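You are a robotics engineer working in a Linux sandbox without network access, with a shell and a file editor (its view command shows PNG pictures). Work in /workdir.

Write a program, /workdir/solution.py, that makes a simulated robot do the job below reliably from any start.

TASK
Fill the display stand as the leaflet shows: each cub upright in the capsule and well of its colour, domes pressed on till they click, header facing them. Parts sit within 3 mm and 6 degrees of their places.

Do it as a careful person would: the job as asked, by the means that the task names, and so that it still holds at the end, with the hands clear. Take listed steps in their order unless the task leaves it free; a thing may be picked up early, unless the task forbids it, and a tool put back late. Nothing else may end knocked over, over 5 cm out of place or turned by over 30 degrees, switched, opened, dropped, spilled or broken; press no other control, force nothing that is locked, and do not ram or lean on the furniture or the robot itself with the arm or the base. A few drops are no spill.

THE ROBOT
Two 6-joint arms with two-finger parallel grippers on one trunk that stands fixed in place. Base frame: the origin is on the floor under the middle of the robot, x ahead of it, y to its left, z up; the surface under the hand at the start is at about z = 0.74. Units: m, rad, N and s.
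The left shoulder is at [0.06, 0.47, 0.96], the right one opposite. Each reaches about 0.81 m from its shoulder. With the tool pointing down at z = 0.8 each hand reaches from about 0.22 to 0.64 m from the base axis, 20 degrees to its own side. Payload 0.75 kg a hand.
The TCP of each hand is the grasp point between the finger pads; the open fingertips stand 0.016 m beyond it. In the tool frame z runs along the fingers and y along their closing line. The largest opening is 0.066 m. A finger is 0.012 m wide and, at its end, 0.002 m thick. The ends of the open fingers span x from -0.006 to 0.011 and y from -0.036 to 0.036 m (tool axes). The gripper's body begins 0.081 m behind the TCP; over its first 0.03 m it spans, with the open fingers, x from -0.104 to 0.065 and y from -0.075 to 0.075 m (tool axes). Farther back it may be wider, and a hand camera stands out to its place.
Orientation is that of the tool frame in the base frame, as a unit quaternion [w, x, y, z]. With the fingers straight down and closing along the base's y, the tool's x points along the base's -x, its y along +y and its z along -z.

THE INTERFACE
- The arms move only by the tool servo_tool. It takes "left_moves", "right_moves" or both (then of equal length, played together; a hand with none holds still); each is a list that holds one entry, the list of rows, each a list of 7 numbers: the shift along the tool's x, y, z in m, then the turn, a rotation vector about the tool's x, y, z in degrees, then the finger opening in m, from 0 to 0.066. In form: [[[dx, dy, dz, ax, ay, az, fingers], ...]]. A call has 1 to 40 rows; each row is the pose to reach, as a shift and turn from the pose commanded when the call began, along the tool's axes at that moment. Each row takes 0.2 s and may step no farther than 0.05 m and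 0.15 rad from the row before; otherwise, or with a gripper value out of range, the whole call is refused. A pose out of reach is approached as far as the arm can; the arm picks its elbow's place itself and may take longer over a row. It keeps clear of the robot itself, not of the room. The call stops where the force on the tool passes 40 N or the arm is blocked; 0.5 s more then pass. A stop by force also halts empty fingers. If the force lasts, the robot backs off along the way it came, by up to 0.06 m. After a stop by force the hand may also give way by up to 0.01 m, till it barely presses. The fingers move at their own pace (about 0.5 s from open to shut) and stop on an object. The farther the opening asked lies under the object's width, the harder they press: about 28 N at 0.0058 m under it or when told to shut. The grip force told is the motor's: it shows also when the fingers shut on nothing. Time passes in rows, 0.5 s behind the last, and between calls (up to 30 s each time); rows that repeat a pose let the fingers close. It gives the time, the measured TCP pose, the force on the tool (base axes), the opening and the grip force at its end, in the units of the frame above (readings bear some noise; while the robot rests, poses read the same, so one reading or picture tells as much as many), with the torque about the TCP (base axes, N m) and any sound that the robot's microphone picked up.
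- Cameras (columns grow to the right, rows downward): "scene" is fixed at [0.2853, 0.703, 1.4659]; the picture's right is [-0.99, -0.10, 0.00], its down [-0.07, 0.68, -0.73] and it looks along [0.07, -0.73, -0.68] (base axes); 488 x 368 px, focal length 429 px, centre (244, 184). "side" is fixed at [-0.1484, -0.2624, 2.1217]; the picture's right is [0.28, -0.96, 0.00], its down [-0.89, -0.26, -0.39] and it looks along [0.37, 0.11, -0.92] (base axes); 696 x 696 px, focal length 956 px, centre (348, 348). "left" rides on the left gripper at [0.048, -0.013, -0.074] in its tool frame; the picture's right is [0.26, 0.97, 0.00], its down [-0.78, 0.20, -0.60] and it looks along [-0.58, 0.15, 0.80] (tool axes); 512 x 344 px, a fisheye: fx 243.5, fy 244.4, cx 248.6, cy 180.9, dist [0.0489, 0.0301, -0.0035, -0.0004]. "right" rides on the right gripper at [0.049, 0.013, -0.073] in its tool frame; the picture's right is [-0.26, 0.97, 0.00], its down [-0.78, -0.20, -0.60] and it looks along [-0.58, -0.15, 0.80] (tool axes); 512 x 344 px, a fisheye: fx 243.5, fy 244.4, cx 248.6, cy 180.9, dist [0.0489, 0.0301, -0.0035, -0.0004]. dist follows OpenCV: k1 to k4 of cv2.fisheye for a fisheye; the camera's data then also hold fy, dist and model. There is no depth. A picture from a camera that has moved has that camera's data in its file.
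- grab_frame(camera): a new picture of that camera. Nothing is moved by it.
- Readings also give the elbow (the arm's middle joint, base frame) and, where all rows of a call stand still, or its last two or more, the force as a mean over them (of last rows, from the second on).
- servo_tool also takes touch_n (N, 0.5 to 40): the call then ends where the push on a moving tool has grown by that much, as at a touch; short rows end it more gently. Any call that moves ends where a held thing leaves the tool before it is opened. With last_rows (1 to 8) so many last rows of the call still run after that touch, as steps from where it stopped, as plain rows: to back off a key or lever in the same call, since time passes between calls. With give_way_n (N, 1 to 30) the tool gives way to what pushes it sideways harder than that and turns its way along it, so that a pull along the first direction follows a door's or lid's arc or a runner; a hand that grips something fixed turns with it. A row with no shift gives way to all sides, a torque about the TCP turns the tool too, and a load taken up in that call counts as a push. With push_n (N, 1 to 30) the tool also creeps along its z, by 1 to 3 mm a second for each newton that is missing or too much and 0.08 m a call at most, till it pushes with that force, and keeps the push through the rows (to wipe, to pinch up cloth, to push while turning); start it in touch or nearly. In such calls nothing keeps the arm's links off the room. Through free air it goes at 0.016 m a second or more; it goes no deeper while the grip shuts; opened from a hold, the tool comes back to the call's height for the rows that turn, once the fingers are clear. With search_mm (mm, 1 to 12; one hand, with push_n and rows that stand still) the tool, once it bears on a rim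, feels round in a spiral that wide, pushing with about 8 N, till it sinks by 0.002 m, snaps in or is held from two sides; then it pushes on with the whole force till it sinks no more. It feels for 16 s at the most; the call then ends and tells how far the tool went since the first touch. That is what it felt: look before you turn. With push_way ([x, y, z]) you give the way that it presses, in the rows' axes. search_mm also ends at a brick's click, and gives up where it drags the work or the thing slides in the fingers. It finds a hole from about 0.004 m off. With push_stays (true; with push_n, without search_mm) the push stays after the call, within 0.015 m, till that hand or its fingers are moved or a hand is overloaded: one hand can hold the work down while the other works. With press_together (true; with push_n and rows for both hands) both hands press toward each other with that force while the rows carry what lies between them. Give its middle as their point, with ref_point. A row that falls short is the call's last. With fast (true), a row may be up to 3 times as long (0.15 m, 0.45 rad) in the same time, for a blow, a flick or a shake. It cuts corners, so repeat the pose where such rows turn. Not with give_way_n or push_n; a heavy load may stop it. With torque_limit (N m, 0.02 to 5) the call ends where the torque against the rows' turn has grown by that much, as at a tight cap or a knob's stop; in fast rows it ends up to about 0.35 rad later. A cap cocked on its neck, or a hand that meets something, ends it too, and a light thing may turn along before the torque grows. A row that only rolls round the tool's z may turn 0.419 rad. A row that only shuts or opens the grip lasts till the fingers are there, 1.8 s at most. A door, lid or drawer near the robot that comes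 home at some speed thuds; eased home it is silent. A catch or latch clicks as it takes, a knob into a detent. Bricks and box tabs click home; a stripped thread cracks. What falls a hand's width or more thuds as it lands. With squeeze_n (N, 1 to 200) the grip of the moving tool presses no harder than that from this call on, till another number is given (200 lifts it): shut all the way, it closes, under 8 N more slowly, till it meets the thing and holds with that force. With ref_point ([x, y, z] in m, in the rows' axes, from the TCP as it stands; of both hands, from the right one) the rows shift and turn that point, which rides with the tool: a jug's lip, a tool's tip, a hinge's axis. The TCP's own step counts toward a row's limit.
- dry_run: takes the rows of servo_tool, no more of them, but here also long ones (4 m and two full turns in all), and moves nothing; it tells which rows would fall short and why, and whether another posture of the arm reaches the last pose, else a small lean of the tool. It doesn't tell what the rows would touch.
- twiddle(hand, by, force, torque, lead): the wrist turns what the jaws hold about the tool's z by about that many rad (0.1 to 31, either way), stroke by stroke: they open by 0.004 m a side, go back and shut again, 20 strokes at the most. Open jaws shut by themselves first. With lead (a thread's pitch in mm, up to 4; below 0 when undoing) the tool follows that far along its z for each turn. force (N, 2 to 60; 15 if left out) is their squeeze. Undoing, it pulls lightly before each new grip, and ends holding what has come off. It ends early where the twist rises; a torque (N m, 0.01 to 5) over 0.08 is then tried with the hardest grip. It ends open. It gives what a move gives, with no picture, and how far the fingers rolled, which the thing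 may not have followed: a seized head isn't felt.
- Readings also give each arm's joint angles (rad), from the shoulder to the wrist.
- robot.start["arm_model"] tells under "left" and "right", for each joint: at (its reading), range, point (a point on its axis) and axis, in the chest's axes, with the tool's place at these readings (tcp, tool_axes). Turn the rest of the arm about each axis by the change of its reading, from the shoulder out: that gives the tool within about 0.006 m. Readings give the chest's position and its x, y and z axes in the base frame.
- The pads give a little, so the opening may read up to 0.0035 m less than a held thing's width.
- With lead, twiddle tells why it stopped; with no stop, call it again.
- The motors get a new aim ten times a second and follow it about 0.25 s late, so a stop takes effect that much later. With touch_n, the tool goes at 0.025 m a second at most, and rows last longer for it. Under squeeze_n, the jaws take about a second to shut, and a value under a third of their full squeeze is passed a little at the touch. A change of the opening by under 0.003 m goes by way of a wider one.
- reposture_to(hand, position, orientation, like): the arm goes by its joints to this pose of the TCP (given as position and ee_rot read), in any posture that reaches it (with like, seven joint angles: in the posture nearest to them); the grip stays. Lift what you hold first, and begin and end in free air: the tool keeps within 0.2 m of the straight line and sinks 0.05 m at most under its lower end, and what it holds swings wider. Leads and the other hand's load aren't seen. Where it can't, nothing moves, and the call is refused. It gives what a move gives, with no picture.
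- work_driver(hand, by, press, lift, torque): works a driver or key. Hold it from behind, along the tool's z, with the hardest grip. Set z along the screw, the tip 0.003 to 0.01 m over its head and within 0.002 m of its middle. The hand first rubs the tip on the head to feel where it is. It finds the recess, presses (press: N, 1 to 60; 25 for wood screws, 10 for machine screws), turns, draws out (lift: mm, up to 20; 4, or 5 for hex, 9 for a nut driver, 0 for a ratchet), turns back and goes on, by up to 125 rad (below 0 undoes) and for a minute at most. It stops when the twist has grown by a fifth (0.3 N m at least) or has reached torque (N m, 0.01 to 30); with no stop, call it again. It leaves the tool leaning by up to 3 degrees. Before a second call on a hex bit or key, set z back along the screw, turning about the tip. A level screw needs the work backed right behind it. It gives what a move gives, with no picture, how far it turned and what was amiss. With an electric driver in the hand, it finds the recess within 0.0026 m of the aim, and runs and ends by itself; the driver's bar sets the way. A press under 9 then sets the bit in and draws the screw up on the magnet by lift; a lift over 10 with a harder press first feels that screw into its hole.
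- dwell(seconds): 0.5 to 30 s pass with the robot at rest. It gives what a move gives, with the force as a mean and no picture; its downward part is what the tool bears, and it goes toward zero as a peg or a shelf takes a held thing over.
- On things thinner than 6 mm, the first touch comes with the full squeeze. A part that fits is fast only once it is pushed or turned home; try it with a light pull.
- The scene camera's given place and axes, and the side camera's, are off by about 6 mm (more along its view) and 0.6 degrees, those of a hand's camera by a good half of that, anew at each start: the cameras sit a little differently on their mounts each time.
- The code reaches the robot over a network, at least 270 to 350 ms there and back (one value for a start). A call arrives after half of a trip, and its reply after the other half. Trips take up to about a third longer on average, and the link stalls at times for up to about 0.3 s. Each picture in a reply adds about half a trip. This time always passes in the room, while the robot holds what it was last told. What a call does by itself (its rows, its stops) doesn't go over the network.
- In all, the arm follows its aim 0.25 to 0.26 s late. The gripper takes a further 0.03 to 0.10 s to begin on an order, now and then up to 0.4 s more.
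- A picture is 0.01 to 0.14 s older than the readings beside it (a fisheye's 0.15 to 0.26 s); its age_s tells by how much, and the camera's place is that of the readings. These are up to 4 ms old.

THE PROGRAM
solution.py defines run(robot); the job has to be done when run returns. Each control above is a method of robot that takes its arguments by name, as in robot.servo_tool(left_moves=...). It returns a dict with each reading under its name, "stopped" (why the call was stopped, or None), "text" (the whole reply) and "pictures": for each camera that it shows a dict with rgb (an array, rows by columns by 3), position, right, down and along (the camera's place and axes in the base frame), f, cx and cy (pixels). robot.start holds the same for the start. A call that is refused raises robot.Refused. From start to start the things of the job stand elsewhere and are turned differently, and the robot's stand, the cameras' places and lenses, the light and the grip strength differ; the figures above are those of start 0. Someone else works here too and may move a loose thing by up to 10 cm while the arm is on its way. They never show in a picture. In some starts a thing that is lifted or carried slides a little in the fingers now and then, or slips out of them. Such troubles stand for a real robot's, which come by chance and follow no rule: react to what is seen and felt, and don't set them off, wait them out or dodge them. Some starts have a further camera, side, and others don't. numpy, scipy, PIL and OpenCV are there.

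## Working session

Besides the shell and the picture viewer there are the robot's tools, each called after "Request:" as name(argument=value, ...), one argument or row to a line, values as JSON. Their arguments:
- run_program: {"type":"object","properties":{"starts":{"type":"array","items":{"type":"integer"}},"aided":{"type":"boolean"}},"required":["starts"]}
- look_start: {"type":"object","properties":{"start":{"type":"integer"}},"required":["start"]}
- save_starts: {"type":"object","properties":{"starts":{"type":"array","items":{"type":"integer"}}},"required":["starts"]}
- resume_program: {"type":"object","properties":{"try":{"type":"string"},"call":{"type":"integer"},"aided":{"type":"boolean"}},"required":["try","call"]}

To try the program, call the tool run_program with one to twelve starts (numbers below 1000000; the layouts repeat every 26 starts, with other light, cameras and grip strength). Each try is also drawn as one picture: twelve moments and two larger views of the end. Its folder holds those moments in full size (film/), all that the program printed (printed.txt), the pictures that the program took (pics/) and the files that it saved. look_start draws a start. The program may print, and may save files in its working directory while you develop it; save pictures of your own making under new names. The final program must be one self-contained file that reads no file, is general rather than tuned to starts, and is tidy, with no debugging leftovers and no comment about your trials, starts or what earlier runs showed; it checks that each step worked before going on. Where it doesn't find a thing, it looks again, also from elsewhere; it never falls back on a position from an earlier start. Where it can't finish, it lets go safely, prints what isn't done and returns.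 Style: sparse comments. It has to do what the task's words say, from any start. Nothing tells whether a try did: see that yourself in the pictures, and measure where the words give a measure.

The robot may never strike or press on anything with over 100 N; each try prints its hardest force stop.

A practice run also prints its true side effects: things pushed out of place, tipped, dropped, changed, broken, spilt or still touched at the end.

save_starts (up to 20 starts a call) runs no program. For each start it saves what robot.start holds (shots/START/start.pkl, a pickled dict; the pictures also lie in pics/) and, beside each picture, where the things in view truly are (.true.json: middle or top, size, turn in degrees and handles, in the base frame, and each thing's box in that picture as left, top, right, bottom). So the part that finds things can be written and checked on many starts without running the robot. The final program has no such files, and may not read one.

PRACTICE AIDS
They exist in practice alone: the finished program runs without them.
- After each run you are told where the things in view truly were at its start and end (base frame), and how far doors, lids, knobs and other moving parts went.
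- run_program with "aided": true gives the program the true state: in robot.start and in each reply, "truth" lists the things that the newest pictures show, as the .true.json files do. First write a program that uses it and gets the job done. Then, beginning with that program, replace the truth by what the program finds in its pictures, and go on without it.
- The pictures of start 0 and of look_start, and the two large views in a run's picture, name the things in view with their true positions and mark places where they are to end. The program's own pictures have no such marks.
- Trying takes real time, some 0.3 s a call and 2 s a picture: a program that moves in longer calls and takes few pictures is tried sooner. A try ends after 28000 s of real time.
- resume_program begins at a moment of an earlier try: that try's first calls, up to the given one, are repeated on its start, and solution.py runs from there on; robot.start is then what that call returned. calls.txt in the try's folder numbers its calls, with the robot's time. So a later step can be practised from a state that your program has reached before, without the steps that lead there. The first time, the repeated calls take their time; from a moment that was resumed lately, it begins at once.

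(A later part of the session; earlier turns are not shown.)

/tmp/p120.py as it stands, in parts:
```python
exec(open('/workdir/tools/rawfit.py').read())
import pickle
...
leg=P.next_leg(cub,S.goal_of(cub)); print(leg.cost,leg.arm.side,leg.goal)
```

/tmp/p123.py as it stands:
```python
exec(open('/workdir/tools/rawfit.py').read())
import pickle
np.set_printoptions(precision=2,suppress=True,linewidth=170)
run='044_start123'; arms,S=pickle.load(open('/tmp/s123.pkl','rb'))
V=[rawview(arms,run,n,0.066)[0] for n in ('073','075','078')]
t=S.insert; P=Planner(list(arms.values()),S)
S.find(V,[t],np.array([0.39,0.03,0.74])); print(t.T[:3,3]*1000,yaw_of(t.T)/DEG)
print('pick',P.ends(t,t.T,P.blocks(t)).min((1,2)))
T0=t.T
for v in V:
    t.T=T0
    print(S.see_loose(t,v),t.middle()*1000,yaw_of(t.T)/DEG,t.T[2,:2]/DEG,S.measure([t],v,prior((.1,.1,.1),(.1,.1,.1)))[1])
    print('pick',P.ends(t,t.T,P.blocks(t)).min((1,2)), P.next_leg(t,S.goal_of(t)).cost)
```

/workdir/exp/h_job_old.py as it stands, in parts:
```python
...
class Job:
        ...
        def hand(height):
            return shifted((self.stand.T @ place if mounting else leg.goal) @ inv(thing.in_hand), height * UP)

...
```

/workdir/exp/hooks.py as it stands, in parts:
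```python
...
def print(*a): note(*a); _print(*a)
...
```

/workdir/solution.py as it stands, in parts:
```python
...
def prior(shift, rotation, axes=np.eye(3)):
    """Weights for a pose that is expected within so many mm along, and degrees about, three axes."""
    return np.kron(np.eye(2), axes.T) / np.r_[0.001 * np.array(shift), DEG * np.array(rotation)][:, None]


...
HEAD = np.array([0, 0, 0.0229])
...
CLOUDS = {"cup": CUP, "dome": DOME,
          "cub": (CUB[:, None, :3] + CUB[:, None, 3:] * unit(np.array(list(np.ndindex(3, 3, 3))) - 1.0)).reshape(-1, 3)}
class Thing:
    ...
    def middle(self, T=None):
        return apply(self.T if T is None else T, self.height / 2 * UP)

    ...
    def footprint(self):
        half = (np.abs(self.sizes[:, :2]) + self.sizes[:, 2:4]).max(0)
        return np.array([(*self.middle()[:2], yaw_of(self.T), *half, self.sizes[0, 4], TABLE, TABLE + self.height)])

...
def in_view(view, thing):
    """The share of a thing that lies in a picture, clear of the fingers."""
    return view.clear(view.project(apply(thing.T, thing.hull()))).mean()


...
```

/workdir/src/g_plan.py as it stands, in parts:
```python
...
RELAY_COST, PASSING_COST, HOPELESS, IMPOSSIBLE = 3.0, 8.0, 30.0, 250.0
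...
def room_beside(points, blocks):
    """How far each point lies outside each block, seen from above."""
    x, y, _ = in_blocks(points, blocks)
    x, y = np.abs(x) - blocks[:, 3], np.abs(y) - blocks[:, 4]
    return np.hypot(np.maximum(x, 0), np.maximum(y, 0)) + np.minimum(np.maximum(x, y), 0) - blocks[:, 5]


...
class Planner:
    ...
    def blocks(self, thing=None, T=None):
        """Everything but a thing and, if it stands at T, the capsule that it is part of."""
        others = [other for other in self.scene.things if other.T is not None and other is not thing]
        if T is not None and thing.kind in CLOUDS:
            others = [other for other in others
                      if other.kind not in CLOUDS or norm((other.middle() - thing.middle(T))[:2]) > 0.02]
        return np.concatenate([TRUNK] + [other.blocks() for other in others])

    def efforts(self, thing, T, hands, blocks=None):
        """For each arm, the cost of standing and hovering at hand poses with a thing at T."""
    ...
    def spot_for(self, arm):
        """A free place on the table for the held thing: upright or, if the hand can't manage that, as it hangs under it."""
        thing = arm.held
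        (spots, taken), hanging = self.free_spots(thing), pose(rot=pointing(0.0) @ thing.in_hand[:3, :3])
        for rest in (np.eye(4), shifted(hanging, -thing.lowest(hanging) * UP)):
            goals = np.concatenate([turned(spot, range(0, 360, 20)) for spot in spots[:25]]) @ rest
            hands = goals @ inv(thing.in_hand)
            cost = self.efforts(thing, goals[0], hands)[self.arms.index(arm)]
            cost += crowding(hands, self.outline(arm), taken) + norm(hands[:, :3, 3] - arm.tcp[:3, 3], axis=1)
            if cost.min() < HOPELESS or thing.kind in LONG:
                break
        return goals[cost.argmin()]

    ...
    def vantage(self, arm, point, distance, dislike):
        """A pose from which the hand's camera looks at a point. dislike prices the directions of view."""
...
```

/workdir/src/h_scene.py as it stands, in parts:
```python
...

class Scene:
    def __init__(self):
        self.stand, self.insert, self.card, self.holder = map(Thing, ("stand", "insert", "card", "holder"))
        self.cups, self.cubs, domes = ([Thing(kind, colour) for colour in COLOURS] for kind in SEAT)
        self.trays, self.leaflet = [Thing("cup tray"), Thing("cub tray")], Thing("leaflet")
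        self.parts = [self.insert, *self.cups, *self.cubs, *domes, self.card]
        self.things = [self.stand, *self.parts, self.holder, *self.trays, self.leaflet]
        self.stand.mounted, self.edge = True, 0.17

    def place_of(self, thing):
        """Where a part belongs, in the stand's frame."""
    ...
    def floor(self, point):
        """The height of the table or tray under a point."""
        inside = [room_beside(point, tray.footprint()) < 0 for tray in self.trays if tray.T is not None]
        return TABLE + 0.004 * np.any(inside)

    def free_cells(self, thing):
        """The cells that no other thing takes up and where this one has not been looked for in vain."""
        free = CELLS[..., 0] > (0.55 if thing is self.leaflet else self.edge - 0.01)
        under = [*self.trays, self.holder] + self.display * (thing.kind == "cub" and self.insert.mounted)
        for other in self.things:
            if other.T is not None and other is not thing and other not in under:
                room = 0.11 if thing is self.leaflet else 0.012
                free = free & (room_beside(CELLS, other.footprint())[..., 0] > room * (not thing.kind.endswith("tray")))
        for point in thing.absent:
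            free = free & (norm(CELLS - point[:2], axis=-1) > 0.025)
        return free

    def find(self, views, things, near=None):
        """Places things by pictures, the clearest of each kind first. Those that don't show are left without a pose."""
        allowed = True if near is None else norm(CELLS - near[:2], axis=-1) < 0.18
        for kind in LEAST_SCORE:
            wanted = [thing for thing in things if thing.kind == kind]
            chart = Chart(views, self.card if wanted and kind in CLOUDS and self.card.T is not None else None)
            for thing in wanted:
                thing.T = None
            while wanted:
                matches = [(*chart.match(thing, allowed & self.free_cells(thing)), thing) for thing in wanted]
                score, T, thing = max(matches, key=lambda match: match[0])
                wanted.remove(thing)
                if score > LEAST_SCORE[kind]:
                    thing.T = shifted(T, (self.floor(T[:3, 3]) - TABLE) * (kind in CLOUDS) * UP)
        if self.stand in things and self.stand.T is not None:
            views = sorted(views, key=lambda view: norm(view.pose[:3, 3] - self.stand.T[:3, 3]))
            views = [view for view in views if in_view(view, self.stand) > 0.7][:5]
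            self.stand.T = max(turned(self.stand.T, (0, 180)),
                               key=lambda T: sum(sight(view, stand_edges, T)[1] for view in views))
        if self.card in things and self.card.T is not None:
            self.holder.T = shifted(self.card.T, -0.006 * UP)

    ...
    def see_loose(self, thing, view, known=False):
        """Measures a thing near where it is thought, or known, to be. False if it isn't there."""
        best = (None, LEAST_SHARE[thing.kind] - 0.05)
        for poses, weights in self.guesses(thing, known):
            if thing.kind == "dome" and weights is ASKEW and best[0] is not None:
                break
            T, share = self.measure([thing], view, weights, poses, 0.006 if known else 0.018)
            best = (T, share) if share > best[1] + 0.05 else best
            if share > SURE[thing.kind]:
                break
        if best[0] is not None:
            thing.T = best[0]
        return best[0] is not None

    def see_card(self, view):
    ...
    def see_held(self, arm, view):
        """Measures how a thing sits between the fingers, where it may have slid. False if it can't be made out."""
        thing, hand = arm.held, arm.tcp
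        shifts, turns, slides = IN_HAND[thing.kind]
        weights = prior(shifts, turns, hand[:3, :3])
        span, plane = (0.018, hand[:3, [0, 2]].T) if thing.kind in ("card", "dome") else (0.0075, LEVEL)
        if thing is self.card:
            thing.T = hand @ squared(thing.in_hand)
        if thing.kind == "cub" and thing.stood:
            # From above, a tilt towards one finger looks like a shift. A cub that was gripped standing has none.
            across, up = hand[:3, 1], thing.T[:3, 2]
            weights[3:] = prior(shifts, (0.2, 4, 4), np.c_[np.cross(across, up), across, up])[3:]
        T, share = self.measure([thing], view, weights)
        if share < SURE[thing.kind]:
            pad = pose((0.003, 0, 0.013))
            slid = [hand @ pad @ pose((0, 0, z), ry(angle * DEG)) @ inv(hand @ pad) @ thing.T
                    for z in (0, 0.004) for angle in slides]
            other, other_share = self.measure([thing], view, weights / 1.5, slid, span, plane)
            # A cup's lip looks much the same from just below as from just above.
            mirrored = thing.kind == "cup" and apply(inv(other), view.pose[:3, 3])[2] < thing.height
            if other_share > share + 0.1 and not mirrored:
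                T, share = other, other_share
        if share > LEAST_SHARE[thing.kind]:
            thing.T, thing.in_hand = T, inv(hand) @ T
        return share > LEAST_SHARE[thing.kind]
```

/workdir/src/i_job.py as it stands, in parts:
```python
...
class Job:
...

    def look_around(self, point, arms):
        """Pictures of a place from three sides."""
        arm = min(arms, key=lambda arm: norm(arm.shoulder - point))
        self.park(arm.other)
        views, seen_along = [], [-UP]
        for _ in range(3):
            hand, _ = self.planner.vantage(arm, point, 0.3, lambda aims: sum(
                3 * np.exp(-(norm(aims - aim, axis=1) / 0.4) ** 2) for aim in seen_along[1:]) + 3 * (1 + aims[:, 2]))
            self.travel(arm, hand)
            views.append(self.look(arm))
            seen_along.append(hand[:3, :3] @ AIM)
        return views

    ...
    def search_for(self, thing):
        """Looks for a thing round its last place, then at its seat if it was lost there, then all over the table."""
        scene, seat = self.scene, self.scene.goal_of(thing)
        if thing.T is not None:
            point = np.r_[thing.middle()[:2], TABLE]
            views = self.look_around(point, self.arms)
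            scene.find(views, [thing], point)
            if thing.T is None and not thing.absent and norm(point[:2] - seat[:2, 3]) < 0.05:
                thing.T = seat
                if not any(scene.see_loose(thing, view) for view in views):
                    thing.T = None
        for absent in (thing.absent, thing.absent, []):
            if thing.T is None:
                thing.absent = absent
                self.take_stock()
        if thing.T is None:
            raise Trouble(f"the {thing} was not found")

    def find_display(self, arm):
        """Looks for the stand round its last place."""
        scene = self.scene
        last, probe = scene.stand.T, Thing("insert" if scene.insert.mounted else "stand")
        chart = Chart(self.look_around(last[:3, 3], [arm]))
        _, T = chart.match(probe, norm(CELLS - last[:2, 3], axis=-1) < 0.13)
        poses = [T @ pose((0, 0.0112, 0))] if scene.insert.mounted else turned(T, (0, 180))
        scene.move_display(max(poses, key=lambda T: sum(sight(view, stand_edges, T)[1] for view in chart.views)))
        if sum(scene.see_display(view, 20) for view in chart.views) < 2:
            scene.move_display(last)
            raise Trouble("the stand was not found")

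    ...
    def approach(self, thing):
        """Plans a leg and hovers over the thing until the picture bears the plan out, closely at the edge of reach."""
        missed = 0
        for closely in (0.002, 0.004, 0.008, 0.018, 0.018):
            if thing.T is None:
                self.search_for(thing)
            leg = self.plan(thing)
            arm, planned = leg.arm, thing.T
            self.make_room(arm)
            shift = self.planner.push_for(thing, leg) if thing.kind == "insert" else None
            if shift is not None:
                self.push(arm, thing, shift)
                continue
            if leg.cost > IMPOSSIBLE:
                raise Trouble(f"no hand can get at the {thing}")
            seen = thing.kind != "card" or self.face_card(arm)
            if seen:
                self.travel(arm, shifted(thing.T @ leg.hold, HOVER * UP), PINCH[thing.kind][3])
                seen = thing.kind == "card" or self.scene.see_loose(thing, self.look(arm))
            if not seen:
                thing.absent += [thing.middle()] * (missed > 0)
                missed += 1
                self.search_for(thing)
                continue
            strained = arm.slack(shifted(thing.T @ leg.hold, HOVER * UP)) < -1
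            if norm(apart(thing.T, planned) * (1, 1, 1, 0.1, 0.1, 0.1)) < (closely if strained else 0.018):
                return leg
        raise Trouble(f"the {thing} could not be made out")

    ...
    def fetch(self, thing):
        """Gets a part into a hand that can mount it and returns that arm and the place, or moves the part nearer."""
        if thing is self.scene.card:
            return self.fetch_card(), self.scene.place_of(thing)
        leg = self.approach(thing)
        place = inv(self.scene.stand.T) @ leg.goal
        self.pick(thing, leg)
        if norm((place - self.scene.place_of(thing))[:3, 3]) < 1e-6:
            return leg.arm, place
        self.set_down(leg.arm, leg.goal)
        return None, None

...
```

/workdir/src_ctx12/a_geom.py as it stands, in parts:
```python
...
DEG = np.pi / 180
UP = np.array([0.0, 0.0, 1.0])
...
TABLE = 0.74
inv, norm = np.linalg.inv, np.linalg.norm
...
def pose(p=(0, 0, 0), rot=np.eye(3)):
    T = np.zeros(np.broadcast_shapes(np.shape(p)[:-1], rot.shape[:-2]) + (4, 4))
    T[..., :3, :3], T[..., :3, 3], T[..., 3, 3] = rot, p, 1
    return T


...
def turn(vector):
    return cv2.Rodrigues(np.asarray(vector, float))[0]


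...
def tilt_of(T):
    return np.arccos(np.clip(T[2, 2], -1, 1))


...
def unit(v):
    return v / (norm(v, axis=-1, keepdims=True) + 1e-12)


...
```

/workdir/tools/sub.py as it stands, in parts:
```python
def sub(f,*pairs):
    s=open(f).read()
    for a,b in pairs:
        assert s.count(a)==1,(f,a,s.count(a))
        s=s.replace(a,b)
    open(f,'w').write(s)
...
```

View /workdir/v/a.png

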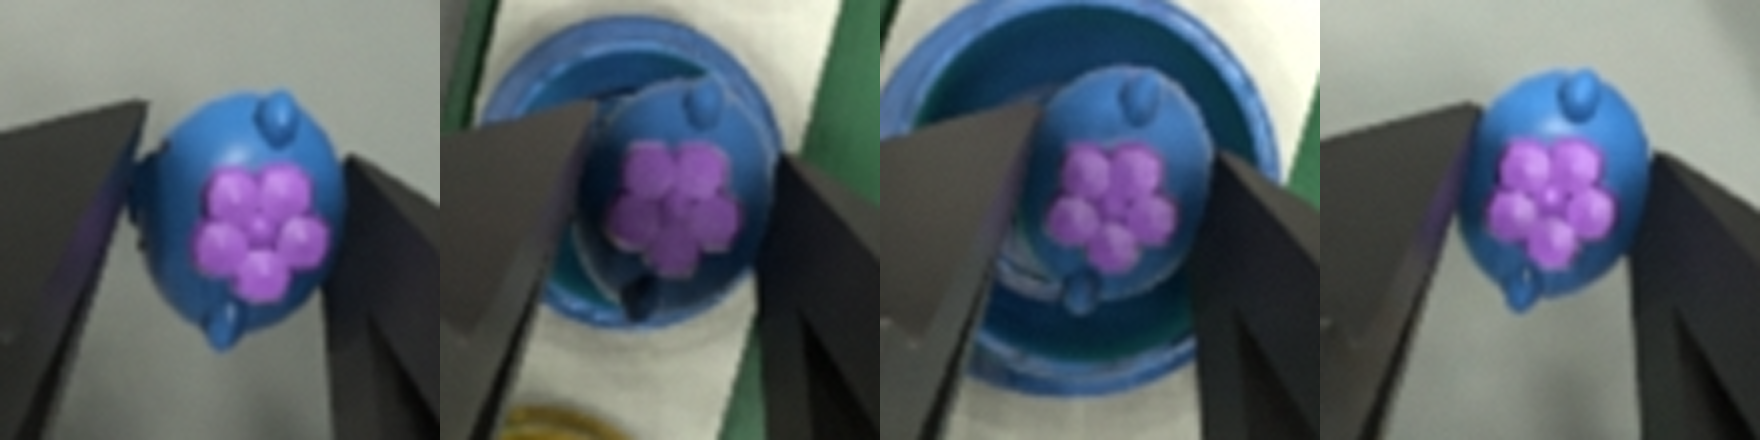

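```bash
cd /workdir && export OMP_NUM_THREADS=1 && cp solution.py solution_044.py && cp -r src src_ctx13 && cat > /tmp/ed.py <<'E'
import sys; sys.path.insert(0,'/workdir/tools')
from sub import *
sub('/workdir/src/h_scene.py',
('''        """The height of the table or tray under a point."""
        inside = [room_beside(point, tray.footprint()) < 0 for tray in self.trays if tray.T is not None]
        return TABLE + 0.004 * np.any(inside)
''','''        """The height of the table, tray, stand or insert under a point."""
        inside = [room_beside(point, tray.footprint()) < 0 for tray in self.trays if tray.T is not None]
        tops = [block[7] for base in (self.stand, self.insert) if base.mounted and base.T is not None
                for block in base.blocks()[:2] if room_beside(point, block[None]) < -0.004]
        return max([TABLE + 0.004 * np.any(inside)] + tops)
'''),
('''        under = [*self.trays, self.holder] + self.display * (thing.kind == "cub" and self.insert.mounted)
''','''        under = [*self.trays, self.holder] + self.display * (thing.kind == ("cub" if self.insert.mounted else "insert"))
'''),
('''(self.floor(T[:3, 3]) - TABLE) * (kind in CLOUDS) * UP)''','''(self.floor(T[:3, 3]) - TABLE) * (kind in (*CLOUDS, "insert")) * UP)'''),
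('''        if best[0] is not None:
            thing.T = best[0]
        return best[0] is not None
''','''        if best[0] is not None:
            thing.T = head_up(best[0]) if thing.kind == "cub" else best[0]
        return best[0] is not None
'''),
('''

class Scene:''','''

def head_up(T):
    """A cub's pose, tilted no farther than it can lie: its head is thicker than its body."""
    back = min(88 * DEG - tilt_of(T), 0) * unit(np.cross(UP, T[:3, 2]))
    return T @ pose(HEAD, turn(back @ T[:3, :3])) @ pose(-HEAD)


class Scene:'''),
('''        weights = prior(shifts, turns, hand[:3, :3])
        span, plane''','''        weights, freely = (prior(shifts, turns, hand[:3, :3]) / doubt for doubt in (1, 1.5))
        span, plane'''),
('''A cub that was gripped standing has none.''','''A cub gripped standing has none till it slides.'''),
('''view, weights / 1.5, slid, span, plane)''','''view, freely, slid, span, plane)'''),
('''                T, share = other, other_share
''','''                T, share, thing.stood = other, other_share, False
'''))
sub('/workdir/src/g_plan.py',
('''        """A free place on the table for the held thing: upright''','''        """A roomy place on the table for the held thing: upright'''),
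('''            cost = self.efforts(thing, goals[0], hands)[self.arms.index(arm)]
''','''            cost = self.efforts(thing, goals[0], hands)[self.arms.index(arm)] + np.linspace(0, 1, len(goals))
'''))
sub('/workdir/src/i_job.py',
('''    def look_around(self, point, arms):''','''    def look_around(self, point, arms, distance=0.3):'''),
('''self.planner.vantage(arm, point, 0.3, lambda aims: sum(''','''self.planner.vantage(arm, point, distance, lambda aims: sum('''),
('''            if thing.T is None and not thing.absent and norm(point''','''            if thing is scene.insert and thing.T is not None:
                scene.see_loose(thing, max(views, key=lambda view: in_view(view, thing)))
            if thing.T is None and not thing.absent and norm(point'''),
('''    def find_display(self, arm):''','''    def look_closer(self, thing):
        """Measures anew a part that seems out of reach: it may lie otherwise than it is thought to."""
        if thing is self.scene.card:
            return self.search_for(thing)
        views = self.look_around(thing.middle(), self.arms, 0.2)
        if not any(self.scene.see_loose(thing, view) for view in views):
            self.search_for(thing)

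    def find_display(self, arm):'''),
('''            if leg.cost > IMPOSSIBLE:
''','''            if leg.cost > IMPOSSIBLE:
                self.look_closer(thing)
'''))
sub('/workdir/src/i_job.py',
('''        if thing is self.scene.card:
            return self.search_for(thing)
        views = self.look_around(thing.middle(), self.arms, 0.2)
''','''        views = [] if thing is self.scene.card else self.look_around(thing.middle(), self.arms, 0.2)
'''))
E
python /tmp/ed.py && ./build.sh && sed -n 1,60p src/a_geom.py | grep -A4 "def unit\|def turn(\|def tilt_of" ; (timeout 100 python /tmp/p120.py > /tmp/o120 2>&1 & timeout 100 python /tmp/p123.py > /tmp/o123 2>&1; wait); cut -c1-130 /tmp/o120; cat /tmp/o123; timeout 80 tools/mk.sh 20 21 2>&1 | tail -12
```

```text
def turn(vector):
    return cv2.Rodrigues(np.asarray(vector, float))[0]


def turn_vector(rot):
True [251.19 240.99 742.67] 40.28447603714173 0.14321187650547348
True [250.86 241.38 742.97] 40.65426532278612 0.1640151679873836
in hand [-7.25  0.15 31.07]
278 True 0.8 0 in hand [-6.84  0.92 32.24] off [ 112.71 -258.07   29.62] rot [  -1.33    0.76 -150.34] tcp [257.41 245.28 819.95] 
282 True 0.77 True in hand [-10.25   2.03  32.22] off [ 1.09  0.66 47.55] rot [-7.64  5.89 -3.79] tcp [406.13  12.54 841.1 ] stand
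285 True 0.74 True in hand [-8.34  2.79 35.18] off [-8.46  3.48 20.07] rot [ -5.59 -11.23   0.87] tcp [405.72   9.85 813.21] stand
287 True 0.75 True in hand [-8.87  3.38 38.42] off [-4.66  4.6   5.04] rot [-7.11 -9.18  2.64] tcp [403.58   8.5  802.24] stand [4
290 True 0.78 True in hand [-6.19  2.9  39.38] off [-5.49  4.51  3.04] rot [ -4.48 -15.63   2.27] tcp [402.14   5.93 799.57] stand
293 True 0.75 True in hand [-5.5   3.01 39.67] off [-4.46  5.    7.26] rot [-6.01 -8.24  2.52] tcp [405.8    6.49 806.12] stand [4
295 True 0.69 True in hand [-4.89  3.66 40.11] off [-3.71  5.87  7.21] rot [-7.32 -8.37  2.52] tcp [405.59   6.62 806.43] stand [4
299 True 0.78 True in hand [-5.72  2.88 38.81] off [-3.27  4.34  3.07] rot [-6.93 -5.91  2.63] tcp [406.5    7.06 801.48] stand [4
302 True 0.7 True in hand [-5.15  3.56 39.51] off [-4.41  5.65  8.34] rot [-7.33 -8.28  2.52] tcp [405.99   6.66 806.95] stand [41
304 True 0.66 True in hand [-5.2   3.58 39.12] off [-2.92  5.88  6.72] rot [-7.97 -6.56  3.24] tcp [405.6    6.38 805.38] stand [4
307 True 0.74 True in hand [-6.39  2.9  38.79] off [-3.32  5.42  3.39] rot [-7.77 -4.39  2.83] tcp [407.28   6.32 802.02] stand [4
312 True 0.66 True in hand [-5.98  3.91 38.78] off [-3.92  6.26  8.56] rot [-8.37 -7.32  2.98] tcp [405.87   6.34 806.67] stand [4
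316 True 0.73 True in hand [-6.91  3.07 38.58] off [-3.56  4.81  3.01] rot [-7.18 -5.73  2.67] tcp [406.78   6.65 801.44] stand [4
322 True 0.9 0 in hand [-6.07  3.   38.37] off [166.41 -17.65  30.1 ] rot [ -12.49    5.52 -148.54] tcp [256.42   2.82 829.27] sta
True [246.42  -6.74 755.55] [ 0.68 -0.73  0.03] [-0.03  0.02  1.  ] 88.00000000003122
pick [0.03 0.01]
pick [0.15 0.06]
15.403554394156764 right [[-0.94  0.34  0.    0.41]
 [-0.34 -0.94  0.   -0.09]
 [ 0.    0.    1.    0.74]
 [ 0.    0.    0.    1.  ]]
[392.  27. 740.] -125.00000000000001
pick [933.52 932.24]
True [385.7   28.07 761.14] -121.54190639871294 [-2.53  3.25] 0.7471016338047779
pick [0.17 0.18] 0.6753104540271526
True [383.62  26.07 756.7 ] -120.49610943352731 [-2.25  1.37] 0.7736357523467801
pick [0.08 0.11] 0.6001580105497272
True [383.28  26.61 763.36] -121.33597598018997 [-2.56  4.21] 0.7755900324726168
pick [0.26 0.27] 0.7657085805740055
 1 20 n 396 slack -0.10 pcubL7 ycubL4 carL19 passl99 legs 14 42s -30/90 -22/0 -22/0 -22/0 -22/0
 1 21 n 353 slack -0.88 ycubL4 ydomR8 legs 12 30s -22/0 -38/0 -15/0 -22/0
```

Request:
run_program(
  starts=[124,125,126,127,128,129,130,131,132,133],
)

```text
start 124: the program ran to its end; ended at 1055 s after 469 calls; force stops 0; side effects: none; picture: runs/046_start124/film.png
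truly, at the start (base frame, m): display stand middle [0.47, -0.019, 0.759], turned -85.0 degrees; well insert middle [0.312, 0.037, 0.747], turned 95.0 degrees; header card middle [0.646, 0.246, 0.801], turned -112.0 degrees; pink capsule cup middle [0.44, -0.262, 0.755], turned -90.0 degrees; pink cub middle [0.582, 0.037, 0.758], turned 63.0 degrees; blue capsule cup middle [0.375, -0.436, 0.751], turned -56.0 degrees; blue cub middle [0.532, 0.157, 0.758], turned 3.0 degrees; yellow capsule cup middle [0.44, -0.174, 0.751], turned -175.0 degrees; yellow cub middle [0.304, 0.299, 0.758], turned -56.0 degrees; capsule dome middle [0.364, -0.338, 0.759], turned -90.0 degrees; capsule dome middle [0.307, -0.148, 0.755], turned 139.0 degrees; capsule dome middle [0.486, -0.36, 0.759], turned -96.0 degrees; capsule tray middle [0.44, -0.3, 0.748], turned -90.0 degrees; cub tray middle [0.42, 0.25, 0.748], turned -90.0 degrees; leaflet middle [0.76, -0.128, 0.873], turned -83.0 degrees; card holder middle [0.645, 0.246, 0.752], turned -112.0 degrees
truly, at the end (base frame, m): display stand middle [0.473, -0.018, 0.759], turned -84.0 degrees; well insert middle [0.461, -0.018, 0.755], turned -84.0 degrees; header card middle [0.508, -0.015, 0.803], turned -84.0 degrees; pink capsule cup middle [0.455, 0.049, 0.765], turned -134.0 degrees; pink cub middle [0.454, 0.049, 0.776], turned -84.0 degrees; blue capsule cup middle [0.461, -0.018, 0.765], turned 111.0 degrees; blue cub middle [0.461, -0.019, 0.776], turned -84.0 degrees; yellow capsule cup middle [0.468, -0.086, 0.765], turned 35.0 degrees; yellow cub middle [0.467, -0.086, 0.776], turned -84.0 degrees; capsule dome middle [0.455, 0.049, 0.787], turned 105.0 degrees; capsule dome middle [0.461, -0.018, 0.787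], turned -76.0 degrees; capsule dome middle [0.468, -0.086, 0.787], turned 85.0 degrees; road wheel middle [0.405, 0.649, 0.751], turned -90.0 degrees; collar middle [0.404, 0.708, 0.75], turned -90.0 degrees; drive gear middle [0.472, 0.645, 0.757], turned 30.0 degrees; capsule tray middle [0.44, -0.3, 0.748], turned -90.0 degrees
done

start 125: the program ran to its end; ended at 903 s after 437 calls; force stops 0; side effects: none; picture: runs/046_start125/film.png
truly, at the start (base frame, m): display stand middle [0.451, -0.099, 0.759], turned -87.0 degrees; well insert middle [0.335, -0.11, 0.747], turned -88.0 degrees; header card middle [0.578, 0.077, 0.801], turned -87.0 degrees; pink capsule cup middle [0.338, -0.27, 0.751], turned 12.0 degrees; pink cub middle [0.507, 0.161, 0.758], turned 28.0 degrees; blue capsule cup middle [0.567, -0.307, 0.751], turned -43.0 degrees; blue cub middle [0.274, 0.077, 0.758], turned -118.0 degrees; yellow capsule cup middle [0.433, -0.289, 0.751], turned -92.0 degrees; yellow cub middle [0.532, 0.241, 0.758], turned -51.0 degrees; capsule dome middle [0.283, -0.46, 0.755], turned -88.0 degrees; capsule dome middle [0.451, -0.434, 0.759], turned -176.0 degrees; capsule dome middle [0.55, -0.495, 0.759], turned 159.0 degrees; cub tray middle [0.42, 0.15, 0.748], turned -90.0 degrees; capsule tray middle [0.461, -0.431, 0.748], turned -91.0 degrees; card holder middle [0.577, 0.077, 0.752], turned -87.0 degrees
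truly, at the end (base frame, m): display stand middle [0.452, -0.097, 0.759], turned -87.0 degrees; well insert middle [0.441, -0.097, 0.755], turned -86.0 degrees; header card middle [0.489, -0.095, 0.803], turned -87.0 degrees; pink capsule cup middle [0.437, -0.03, 0.765], turned -147.0 degrees; pink cub middle [0.436, -0.03, 0.776], turned -86.0 degrees; blue capsule cup middle [0.441, -0.098, 0.765], turned -11.0 degrees; blue cub middle [0.441, -0.098, 0.776], turned -87.0 degrees; yellow capsule cup middle [0.445, -0.165, 0.765], turned 136.0 degrees; yellow cub middle [0.445, -0.165, 0.776], turned -85.0 degrees; capsule dome middle [0.441, -0.098, 0.787], turned 179.0 degrees; capsule dome middle [0.437, -0.03, 0.787], turned 136.0 degrees; capsule dome middle [0.445, -0.165, 0.787], turned -19.0 degrees; capsule tray middle [0.461, -0.431, 0.748], turned -91.0 degrees; gear tray middle [0.44, 0.605, 0.748], turned -90.0 degrees
the insert went out of sight
done

start 126: the program ran to its end; ended at 1322 s after 559 calls; force stops 0; side effects: none; picture: runs/046_start126/film.png
truly, at the start (base frame, m): display stand middle [0.558, -0.004, 0.759], turned 45.0 degrees; well insert middle [0.37, -0.015, 0.747], turned -93.0 degrees; header card middle [0.615, 0.273, 0.801], turned -99.0 degrees; pink capsule cup middle [0.329, -0.178, 0.751], turned 106.0 degrees; pink cub middle [0.352, 0.204, 0.758], turned -173.0 degrees; blue capsule cup middle [0.615, -0.161, 0.751], turned 72.0 degrees; blue cub middle [0.514, 0.177, 0.762], turned 3.0 degrees; yellow capsule cup middle [0.439, -0.328, 0.755], turned 94.0 degrees; yellow cub middle [0.764, 0.267, 0.758], turned -110.0 degrees; capsule dome middle [0.458, -0.175, 0.755],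 turned 109.0 degrees; capsule dome middle [0.529, -0.288, 0.759], turned 145.0 degrees; capsule dome middle [0.608, -0.336, 0.759], turned -15.0 degrees; cub tray middle [0.494, 0.24, 0.748], turned -85.0 degrees; capsule tray middle [0.511, -0.336, 0.748], turned -94.0 degrees; card holder middle [0.613, 0.273, 0.752], turned -99.0 degrees
truly, at the end (base frame, m): display stand middle [0.561, -0.002, 0.759], turned 44.0 degrees; well insert middle [0.57, -0.01, 0.755], turned 44.0 degrees; header card middle [0.536, 0.023, 0.803], turned 45.0 degrees; pink capsule cup middle [0.521, -0.058, 0.765], turned -16.0 degrees; pink cub middle [0.522, -0.059, 0.776], turned 45.0 degrees; blue capsule cup middle [0.57, -0.01, 0.765], turned 119.0 degrees; blue cub middle [0.569, -0.011, 0.776], turned 44.0 degrees; yellow capsule cup middle [0.619, 0.037, 0.765], turned 32.0 degrees; yellow cub middle [0.62, 0.037, 0.776], turned 48.0 degrees; capsule dome middle [0.57, -0.01, 0.787], turned 72.0 degrees; capsule dome middle [0.521, -0.058, 0.787], turned 89.0 degrees; capsule dome middle [0.619, 0.037, 0.787], turned 61.0 degrees; road wheel middle [0.455, 0.649, 0.751], turned -90.0 degrees; drive gear middle [0.522, 0.645, 0.757], turned 30.0 degrees; capsule tray middle [0.511, -0.336, 0.748], turned -94.0 degrees; gear tray middle [0.49, 0.705, 0.748], turned -90.0 degrees
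done

start 127: the program ran to its end; ended at 942 s after 439 calls; force stops 0; side effects: none; picture: runs/046_start127/film.png
truly, at the start (base frame, m): display stand middle [0.491, 0.167, 0.759], turned 92.0 degrees; well insert middle [0.371, 0.159, 0.747], turned 87.0 degrees; header card middle [0.56, 0.485, 0.801], turned -102.0 degrees; pink capsule cup middle [0.543, -0.141, 0.755], turned 151.0 degrees; pink cub middle [0.289, 0.48, 0.758], turned -148.0 degrees; blue capsule cup middle [0.399, -0.191, 0.755], turned -171.0 degrees; blue cub middle [0.621, 0.201, 0.758], turned 116.0 degrees; yellow capsule cup middle [0.284, -0.159, 0.751], turned -12.0 degrees; yellow cub middle [0.396, 0.611, 0.758], turned -15.0 degrees; capsule dome middle [0.272, -0.018, 0.755], turned -58.0 degrees; capsule dome middle [0.427, -0.067, 0.759], turned -69.0 degrees; capsule dome middle [0.593, 0.065, 0.755], turned 1.0 degrees; capsule tray middle [0.471, -0.131, 0.748], turned -93.0 degrees; cub tray middle [0.42, 0.45, 0.748], turned -90.0 degrees; card holder middle [0.558, 0.485, 0.752], turned -102.0 degrees; leaflet middle [0.768, 0.219, 0.873], turned -92.0 degrees
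truly, at the end (base frame, m): display stand middle [0.493, 0.166, 0.759], turned 92.0 degrees; well insert middle [0.505, 0.165, 0.755], turned 92.0 degrees; header card middle [0.457, 0.165, 0.803], turned 92.0 degrees; pink capsule cup middle [0.507, 0.097, 0.765], turned 108.0 degrees; pink cub middle [0.509, 0.097, 0.776], turned 91.0 degrees; blue capsule cup middle [0.505, 0.165, 0.765], turned 40.0 degrees; blue cub middle [0.505, 0.166, 0.776], turned 94.0 degrees; yellow capsule cup middle [0.502, 0.233, 0.765], turned 9.0 degrees; yellow cub middle [0.504, 0.234, 0.776], turned 93.0 degrees; capsule dome middle [0.505, 0.165, 0.787], turned -21.0 degrees; capsule dome middle [0.507, 0.097, 0.787], turned -80.0 degrees; capsule dome middle [0.502, 0.233, 0.787], turned 3.0 degrees; cub tray middle [0.42, 0.45, 0.748], turned -90.0 degrees; card holder middle [0.558, 0.485, 0.752], turned -103.0 degrees; body tray middle [0.51, -0.65, 0.748], turned -90.0 degrees
done

start 128: the program ran to its end; ended at 919 s after 412 calls; force stops 0; side effects: none; picture: runs/046_start128/film.png
truly, at the start (base frame, m): display stand middle [0.438, -0.004, 0.759], turned -88.0 degrees; well insert middle [0.302, 0.024, 0.747], turned -80.0 degrees; header card middle [0.638, 0.28, 0.801], turned -81.0 degrees; pink capsule cup middle [0.457, -0.198, 0.751], turned -27.0 degrees; pink cub middle [0.548, -0.026, 0.758], turned 146.0 degrees; blue capsule cup middle [0.329, -0.163, 0.751], turned 103.0 degrees; blue cub middle [0.297, 0.341, 0.758], turned -76.0 degrees; yellow capsule cup middle [0.297, -0.285, 0.751], turned 97.0 degrees; yellow cub middle [0.545, 0.115, 0.758], turned 142.0 degrees; capsule dome middle [0.375, -0.354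, 0.759], turned -98.0 degrees; capsule dome middle [0.587, -0.109, 0.755], turned 154.0 degrees; capsule dome middle [0.49, -0.38, 0.759], turned -102.0 degrees; capsule tray middle [0.456, -0.326, 0.748], turned -98.0 degrees; cub tray middle [0.394, 0.298, 0.748], turned -65.0 degrees; leaflet middle [0.768, -0.07, 0.873], turned -82.0 degrees
truly, at the end (base frame, m): display stand middle [0.438, -0.003, 0.759], turned -88.0 degrees; well insert middle [0.427, -0.003, 0.755], turned -88.0 degrees; header card middle [0.473, -0.001, 0.803], turned -88.0 degrees; pink capsule cup middle [0.424, 0.065, 0.765], turned 150.0 degrees; pink cub middle [0.424, 0.065, 0.776], turned -88.0 degrees; blue capsule cup middle [0.427, -0.003, 0.765], turned -115.0 degrees; blue cub middle [0.426, -0.003, 0.776], turned -89.0 degrees; yellow capsule cup middle [0.429, -0.071, 0.765], turned 39.0 degrees; yellow cub middle [0.429, -0.07, 0.776], turned -87.0 degrees; capsule dome middle [0.429, -0.071, 0.787], turned 154.0 degrees; capsule dome middle [0.424, 0.065, 0.787], turned 177.0 degrees; capsule dome middle [0.427, -0.003, 0.787], turned 70.0 degrees; road wheel middle [0.405, 0.649, 0.751], turned -90.0 degrees; cub tray middle [0.394, 0.298, 0.748], turned -65.0 degrees; drive gear middle [0.472, 0.645, 0.757], turned 30.0 degrees; capsule tray middle [0.456, -0.326, 0.748], turned -98.0 degrees
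done

start 129: the program ran to its end; ended at 1081 s after 489 calls; force stops 0; side effects: none; picture: runs/046_start129/film.png
truly, at the start (base frame, m): display stand middle [0.366, 0.039, 0.759], turned -84.0 degrees; well insert middle [0.232, 0.008, 0.747], turned -92.0 degrees; header card middle [0.482, 0.307, 0.801], turned -88.0 degrees; pink capsule cup middle [0.413, -0.228, 0.755], turned -110.0 degrees; pink cub middle [0.21, 0.203, 0.758], turned -95.0 degrees; blue capsule cup middle [0.241, -0.3, 0.755], turned -110.0 degrees; blue cub middle [0.422, 0.217, 0.758], turned -85.0 degrees; yellow capsule cup middle [0.307, -0.384, 0.751], turned -78.0 degrees; yellow cub middle [0.492, 0.154, 0.758], turned 10.0 degrees; capsule dome middle [0.358, -0.124, 0.755], turned -146.0 degrees; capsule dome middle [0.313, -0.217, 0.759], turned -75.0 degrees; capsule dome middle [0.471, -0.056, 0.755], turned -38.0 degrees; capsule tray middle [0.34, -0.25, 0.748], turned -90.0 degrees; leaflet middle [0.631, -0.091, 0.873], turned -87.0 degrees; cub tray middle [0.32, 0.3, 0.748], turned -90.0 degrees; card holder middle [0.481, 0.307, 0.752], turned -88.0 degrees
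truly, at the end (base frame, m): display stand middle [0.368, 0.038, 0.759], turned -85.0 degrees; well insert middle [0.356, 0.037, 0.755], turned -85.0 degrees; header card middle [0.403, 0.042, 0.803], turned -85.0 degrees; pink capsule cup middle [0.35, 0.105, 0.765], turned 16.0 degrees; pink cub middle [0.349, 0.105, 0.776], turned -86.0 degrees; blue capsule cup middle [0.357, 0.037, 0.765], turned -117.0 degrees; blue cub middle [0.355, 0.037, 0.776], turned -83.0 degrees; yellow capsule cup middle [0.363, -0.03, 0.765], turned 177.0 degrees; yellow cub middle [0.362, -0.03, 0.776], turned -84.0 degrees; capsule dome middle [0.357, 0.037, 0.787], turned 39.0 degrees; capsule dome middle [0.363, -0.03, 0.787], turned 151.0 degrees; capsule dome middle [0.35, 0.105, 0.787], turned 8.0 degrees; road wheel middle [0.305, 0.699, 0.751], turned -90.0 degrees; cub tray middle [0.32, 0.3, 0.748], turned -90.0 degrees; drive gear middle [0.372, 0.695, 0.757], turned 30.0 degrees; gear tray middle [0.34, 0.755, 0.748], turned -90.0 degrees
the fingers got no good hold of the blue dome
the fingers got no good hold of the blue dome
done

start 130: the program ran to its end; ended at 1116 s after 479 calls; force stops 0; side effects: none; picture: runs/046_start130/film.png
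truly, at the start (base frame, m): display stand middle [0.499, -0.067, 0.759], turned -19.0 degrees; well insert middle [0.317, -0.052, 0.747], turned -81.0 degrees; header card middle [0.597, 0.255, 0.801], turned -64.0 degrees; pink capsule cup middle [0.548, -0.2, 0.751], turned -144.0 degrees; pink cub middle [0.327, 0.148, 0.758], turned -54.0 degrees; blue capsule cup middle [0.381, -0.489, 0.751], turned -74.0 degrees; blue cub middle [0.501, 0.056, 0.758], turned 168.0 degrees; yellow capsule cup middle [0.599, -0.467, 0.751], turned 86.0 degrees; yellow cub middle [0.379, 0.318, 0.75], turned 78.0 degrees; capsule dome middle [0.263, -0.267, 0.755], turned 142.0 degrees; capsule dome middle [0.43, -0.331, 0.759], turned 171.0 degrees; capsule dome middle [0.516, -0.388, 0.759], turned -90.0 degrees; capsule tray middle [0.44, -0.35, 0.748], turned -90.0 degrees; cub tray middle [0.454, 0.213, 0.748], turned -103.0 degrees; card holder middle [0.596, 0.254, 0.752], turned -64.0 degrees; leaflet middle [0.762, -0.167, 0.873], turned -98.0 degrees
truly, at the end (base frame, m): display stand middle [0.499, -0.067, 0.759], turned -18.0 degrees; well insert middle [0.496, -0.077, 0.755], turned -18.0 degrees; header card middle [0.51, -0.033, 0.803], turned -18.0 degrees; pink capsule cup middle [0.431, -0.056, 0.765], turned -143.0 degrees; pink cub middle [0.432, -0.057, 0.776], turned -17.0 degrees; blue capsule cup middle [0.496, -0.077, 0.765], turned -174.0 degrees; blue cub middle [0.495, -0.078, 0.776], turned -18.0 degrees; yellow capsule cup middle [0.56, -0.099, 0.765], turned 152.0 degrees; yellow cub middle [0.56, -0.1, 0.776], turned -19.0 degrees; capsule dome middle [0.496, -0.077, 0.787], turned -50.0 degrees; capsule dome middle [0.56, -0.099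, 0.787], turned 57.0 degrees; capsule dome middle [0.431, -0.056, 0.787], turned -69.0 degrees; capsule tray middle [0.44, -0.35, 0.748], turned -90.0 degrees; cub tray middle [0.454, 0.213, 0.748], turned -103.0 degrees
done

start 131: the program ran to its end; ended at 876 s after 398 calls; force stops 0; side effects: none; picture: runs/046_start131/film.png
truly, at the start (base frame, m): display stand middle [0.427, 0.07, 0.759], turned -102.0 degrees; well insert middle [0.26, 0.033, 0.747], turned -80.0 degrees; header card middle [0.487, 0.373, 0.801], turned -86.0 degrees; pink capsule cup middle [0.409, -0.151, 0.755], turned -90.0 degrees; pink cub middle [0.221, 0.264, 0.758], turned 34.0 degrees; blue capsule cup middle [0.485, -0.151, 0.755], turned -90.0 degrees; blue cub middle [0.243, 0.324, 0.758], turned -130.0 degrees; yellow capsule cup middle [0.381, -0.337, 0.751], turned -67.0 degrees; yellow cub middle [0.464, 0.24, 0.758], turned -5.0 degrees; capsule dome middle [0.363, -0.232, 0.759], turned 149.0 degrees; capsule dome middle [0.222, -0.134, 0.755], turned 105.0 degrees; capsule dome middle [0.453, -0.222, 0.759], turned -90.0 degrees; capsule tray middle [0.409, -0.189, 0.748], turned -90.0 degrees; cub tray middle [0.37, 0.35, 0.748], turned -90.0 degrees; card holder middle [0.485, 0.373, 0.752], turned -86.0 degrees; leaflet middle [0.694, 0.042, 0.873], turned -83.0 degrees
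truly, at the end (base frame, m): display stand middle [0.428, 0.07, 0.759], turned -103.0 degrees; well insert middle [0.417, 0.073, 0.755], turned -103.0 degrees; header card middle [0.463, 0.062, 0.803], turned -103.0 degrees; pink capsule cup middle [0.432, 0.139, 0.765], turned -1.0 degrees; pink cub middle [0.432, 0.139, 0.776], turned -101.0 degrees; blue capsule cup middle [0.417, 0.073, 0.765], turned -5.0 degrees; blue cub middle [0.416, 0.073, 0.776], turned -102.0 degrees; yellow capsule cup middle [0.402, 0.006, 0.765], turned 135.0 degrees; yellow cub middle [0.401, 0.006, 0.776], turned -104.0 degrees; capsule dome middle [0.402, 0.006, 0.787], turned -38.0 degrees; capsule dome middle [0.432, 0.139, 0.787], turned -80.0 degrees; capsule dome middle [0.417, 0.073, 0.787], turned -107.0 degrees; cub tray middle [0.37, 0.35, 0.748], turned -90.0 degrees; card holder middle [0.485, 0.373, 0.752], turned -86.0 degrees; road wheel middle [0.355, 0.749, 0.751], turned -90.0 degrees; drive gear middle [0.422, 0.745, 0.757], turned 30.0 degrees
done

start 132: the program ran to its end; ended at 1033 s after 452 calls; force stops 0; side effects: none; picture: runs/046_start132/film.png
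truly, at the start (base frame, m): display stand middle [0.506, -0.041, 0.759], turned -80.0 degrees; well insert middle [0.351, -0.062, 0.747], turned -116.0 degrees; header card middle [0.57, 0.261, 0.801], turned -79.0 degrees; pink capsule cup middle [0.34, -0.464, 0.751], turned 71.0 degrees; pink cub middle [0.326, 0.082, 0.758], turned 153.0 degrees; blue capsule cup middle [0.438, -0.354, 0.755], turned 103.0 degrees; blue cub middle [0.419, 0.203, 0.762], turned -82.0 degrees; yellow capsule cup middle [0.278, -0.337, 0.751], turned -167.0 degrees; yellow cub middle [0.305, 0.198, 0.758], turned -46.0 degrees; capsule dome middle [0.282, -0.236, 0.755], turned -129.0 degrees; capsule dome middle [0.409, -0.265, 0.759], turned 113.0 degrees; capsule dome middle [0.527, -0.354, 0.759], turned -91.0 degrees; capsule tray middle [0.452, -0.315, 0.748], turned -91.0 degrees; cub tray middle [0.401, 0.22, 0.748], turned -87.0 degrees; card holder middle [0.569, 0.261, 0.752], turned -79.0 degrees; leaflet middle [0.74, -0.115, 0.873], turned -101.0 degrees
truly, at the end (base frame, m): display stand middle [0.509, -0.041, 0.759], turned -81.0 degrees; well insert middle [0.498, -0.042, 0.755], turned -81.0 degrees; header card middle [0.544, -0.035, 0.803], turned -81.0 degrees; pink capsule cup middle [0.487, 0.025, 0.765], turned 28.0 degrees; pink cub middle [0.487, 0.025, 0.776], turned -81.0 degrees; blue capsule cup middle [0.498, -0.042, 0.765], turned -110.0 degrees; blue cub middle [0.497, -0.042, 0.776], turned -81.0 degrees; yellow capsule cup middle [0.508, -0.109, 0.765], turned 120.0 degrees; yellow cub middle [0.507, -0.11, 0.776], turned -81.0 degrees; capsule dome middle [0.487, 0.025, 0.787], turned 120.0 degrees; capsule dome middle [0.508, -0.109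, 0.787], turned -61.0 degrees; capsule dome middle [0.498, -0.042, 0.787], turned 19.0 degrees; road wheel middle [0.405, 0.599, 0.751], turned -90.0 degrees; drive gear middle [0.472, 0.595, 0.757], turned 30.0 degrees; gear tray middle [0.44, 0.655, 0.748], turned -90.0 degrees; double gear middle [0.475, 0.655, 0.75], turned -50.0 degrees
done

start 133: the program ran to its end; ended at 1026 s after 450 calls; force stops 0; side effects: none; picture: runs/046_start133/film.png
truly, at the start (base frame, m): display stand middle [0.523, 0.003, 0.759], turned -81.0 degrees; well insert middle [0.343, 0.042, 0.747], turned 95.0 degrees; header card middle [0.589, 0.323, 0.801], turned -106.0 degrees; pink capsule cup middle [0.637, -0.357, 0.751], turned -26.0 degrees; pink cub middle [0.418, -0.075, 0.758], turned 96.0 degrees; blue capsule cup middle [0.644, -0.101, 0.751], turned -85.0 degrees; blue cub middle [0.342, 0.364, 0.758], turned 161.0 degrees; yellow capsule cup middle [0.327, -0.225, 0.751], turned -16.0 degrees; yellow cub middle [0.415, 0.07, 0.758], turned -146.0 degrees; capsule dome middle [0.316, -0.311, 0.755], turned 67.0 degrees; capsule dome middle [0.519, -0.379, 0.755], turned 51.0 degrees; capsule dome middle [0.454, -0.217, 0.759], turned -108.0 degrees; cub tray middle [0.47, 0.3, 0.748], turned -90.0 degrees; capsule tray middle [0.49, -0.25, 0.748], turned -90.0 degrees; card holder middle [0.588, 0.324, 0.752], turned -106.0 degrees
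truly, at the end (base frame, m): display stand middle [0.525, 0.004, 0.759], turned -81.0 degrees; well insert middle [0.513, 0.003, 0.755], turned -81.0 degrees; header card middle [0.56, 0.01, 0.803], turned -81.0 degrees; pink capsule cup middle [0.503, 0.07, 0.765], turned 49.0 degrees; pink cub middle [0.501, 0.07, 0.776], turned -80.0 degrees; blue capsule cup middle [0.513, 0.003, 0.765], turned -36.0 degrees; blue cub middle [0.513, 0.002, 0.776], turned -81.0 degrees; yellow capsule cup middle [0.524, -0.064, 0.765], turned -139.0 degrees; yellow cub middle [0.523, -0.064, 0.776], turned -82.0 degrees; capsule dome middle [0.513, 0.003, 0.787], turned -35.0 degrees; capsule dome middle [0.503, 0.07, 0.787], turned 29.0 degrees; capsule dome middle [0.524, -0.064, 0.787], turned -150.0 degrees; cub tray middle [0.47, 0.3, 0.748], turned -90.0 degrees; capsule tray middle [0.49, -0.25, 0.748], turned -90.0 degrees
done
```

```bash
cd /workdir && cp solution.py solution_046.py && cat > /tmp/chk.py <<'E'
import numpy as np
# stand, insert, card, (cup, cub) x3
R={124:[(473,-18,-84),(461,-18,-84),(508,-15,-84),(455,49),(454,49,-84),(461,-18),(461,-19,-84),(468,-86),(467,-86,-84)],
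125:[(452,-97,-87),(441,-97,-86),(489,-95,-87),(437,-30),(436,-30,-86),(441,-98),(441,-98,-87),(445,-165),(445,-165,-85)],
126:[(561,-2,44),(570,-10,44),(536,23,45),(521,-58),(522,-59,45),(570,-10),(569,-11,44),(619,37),(620,37,48)],
127:[(493,166,92),(505,165,92),(457,165,92),(507,97),(509,97,91),(505,165),(505,166,94),(502,233),(504,234,93)],
128:[(438,-3,-88),(427,-3,-88),(473,-1,-88),(424,65),(424,65,-88),(427,-3),(426,-3,-89),(429,-71),(429,-70,-87)],
129:[(368,38,-85),(356,37,-85),(403,42,-85),(350,105),(349,105,-86),(357,37),(355,37,-83),(363,-30),(362,-30,-84)],
130:[(499,-67,-18),(496,-77,-18),(510,-33,-18),(431,-56),(432,-57,-17),(496,-77),(495,-78,-18),(560,-99),(560,-100,-19)],
131:[(428,70,-103),(417,73,-103),(463,62,-103),(432,139),(432,139,-101),(417,73),(416,73,-102),(402,6),(401,6,-104)],
132:[(509,-41,-81),(498,-42,-81),(544,-35,-81),(487,25),(487,25,-81),(498,-42),(497,-42,-81),(508,-109),(507,-110,-81)],
133:[(525,4,-81),(513,3,-81),(560,10,-81),(503,70),(501,70,-80),(513,3),(513,2,-81),(524,-64),(523,-64,-82)]}
P=[(0,-11.2),(0,36),(-68,-11.2),(-68,-11.2),(0,-11.2),(0,-11.2),(68,-11.2),(68,-11.2)]
for s,(st,*r) in R.items():
    a=np.radians(st[2]); M=np.array([[np.cos(a),np.sin(a)],[-np.sin(a),np.cos(a)]])
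    print(s,[round(float(np.linalg.norm(M@(np.array(q[:2])-st[:2])-p)),1) for q,p in zip(r,P)],'turn',max(abs(q[2]-st[2]) for q in r if len(q)>2))
E
python /tmp/chk.py; ls runs/046_start124/film; python - <<'E'
import cv2,numpy as np
print(cv2.imread('/workdir/runs/046_start124/film.png').shape)
E
```

```text
124 [1.5, 1.1, 0.6, 0.9, 1.5, 0.9, 1.3, 2.1] turn 0
125 [0.6, 1.1, 0.4, 1.3, 0.5, 0.5, 0.8, 0.8] turn 2
126 [1.2, 0.9, 1.3, 2.7, 1.2, 1.0, 1.3, 2.3] turn 4
127 [1.6, 0.3, 1.5, 2.8, 1.6, 0.9, 1.4, 2.2] turn 2
128 [0.4, 1.2, 0.6, 0.6, 0.4, 0.9, 0.4, 1.4] turn 1
129 [0.8, 1.2, 0.9, 1.9, 0.2, 1.8, 0.8, 1.1] turn 2
130 [0.8, 0.3, 0.7, 1.2, 0.8, 0.6, 0.4, 1.4] turn 1
131 [0.5, 0.1, 0.4, 0.4, 0.5, 1.2, 0.3, 0.8] turn 2
132 [0.8, 0.7, 0.7, 0.7, 0.8, 1.2, 1.1, 1.6] turn 0
133 [1.2, 0.7, 0.7, 2.4, 1.2, 1.0, 1.1, 1.8] turn 1
00_0s.png
01_39s.png
02_71s.png
03_122s.png
04_182s.png
05_257s.png
06_321s.png
07_456s.png
08_625s.png
09_822s.png
10_916s.png
11_1055s.png
(1000, 1280, 3)
```

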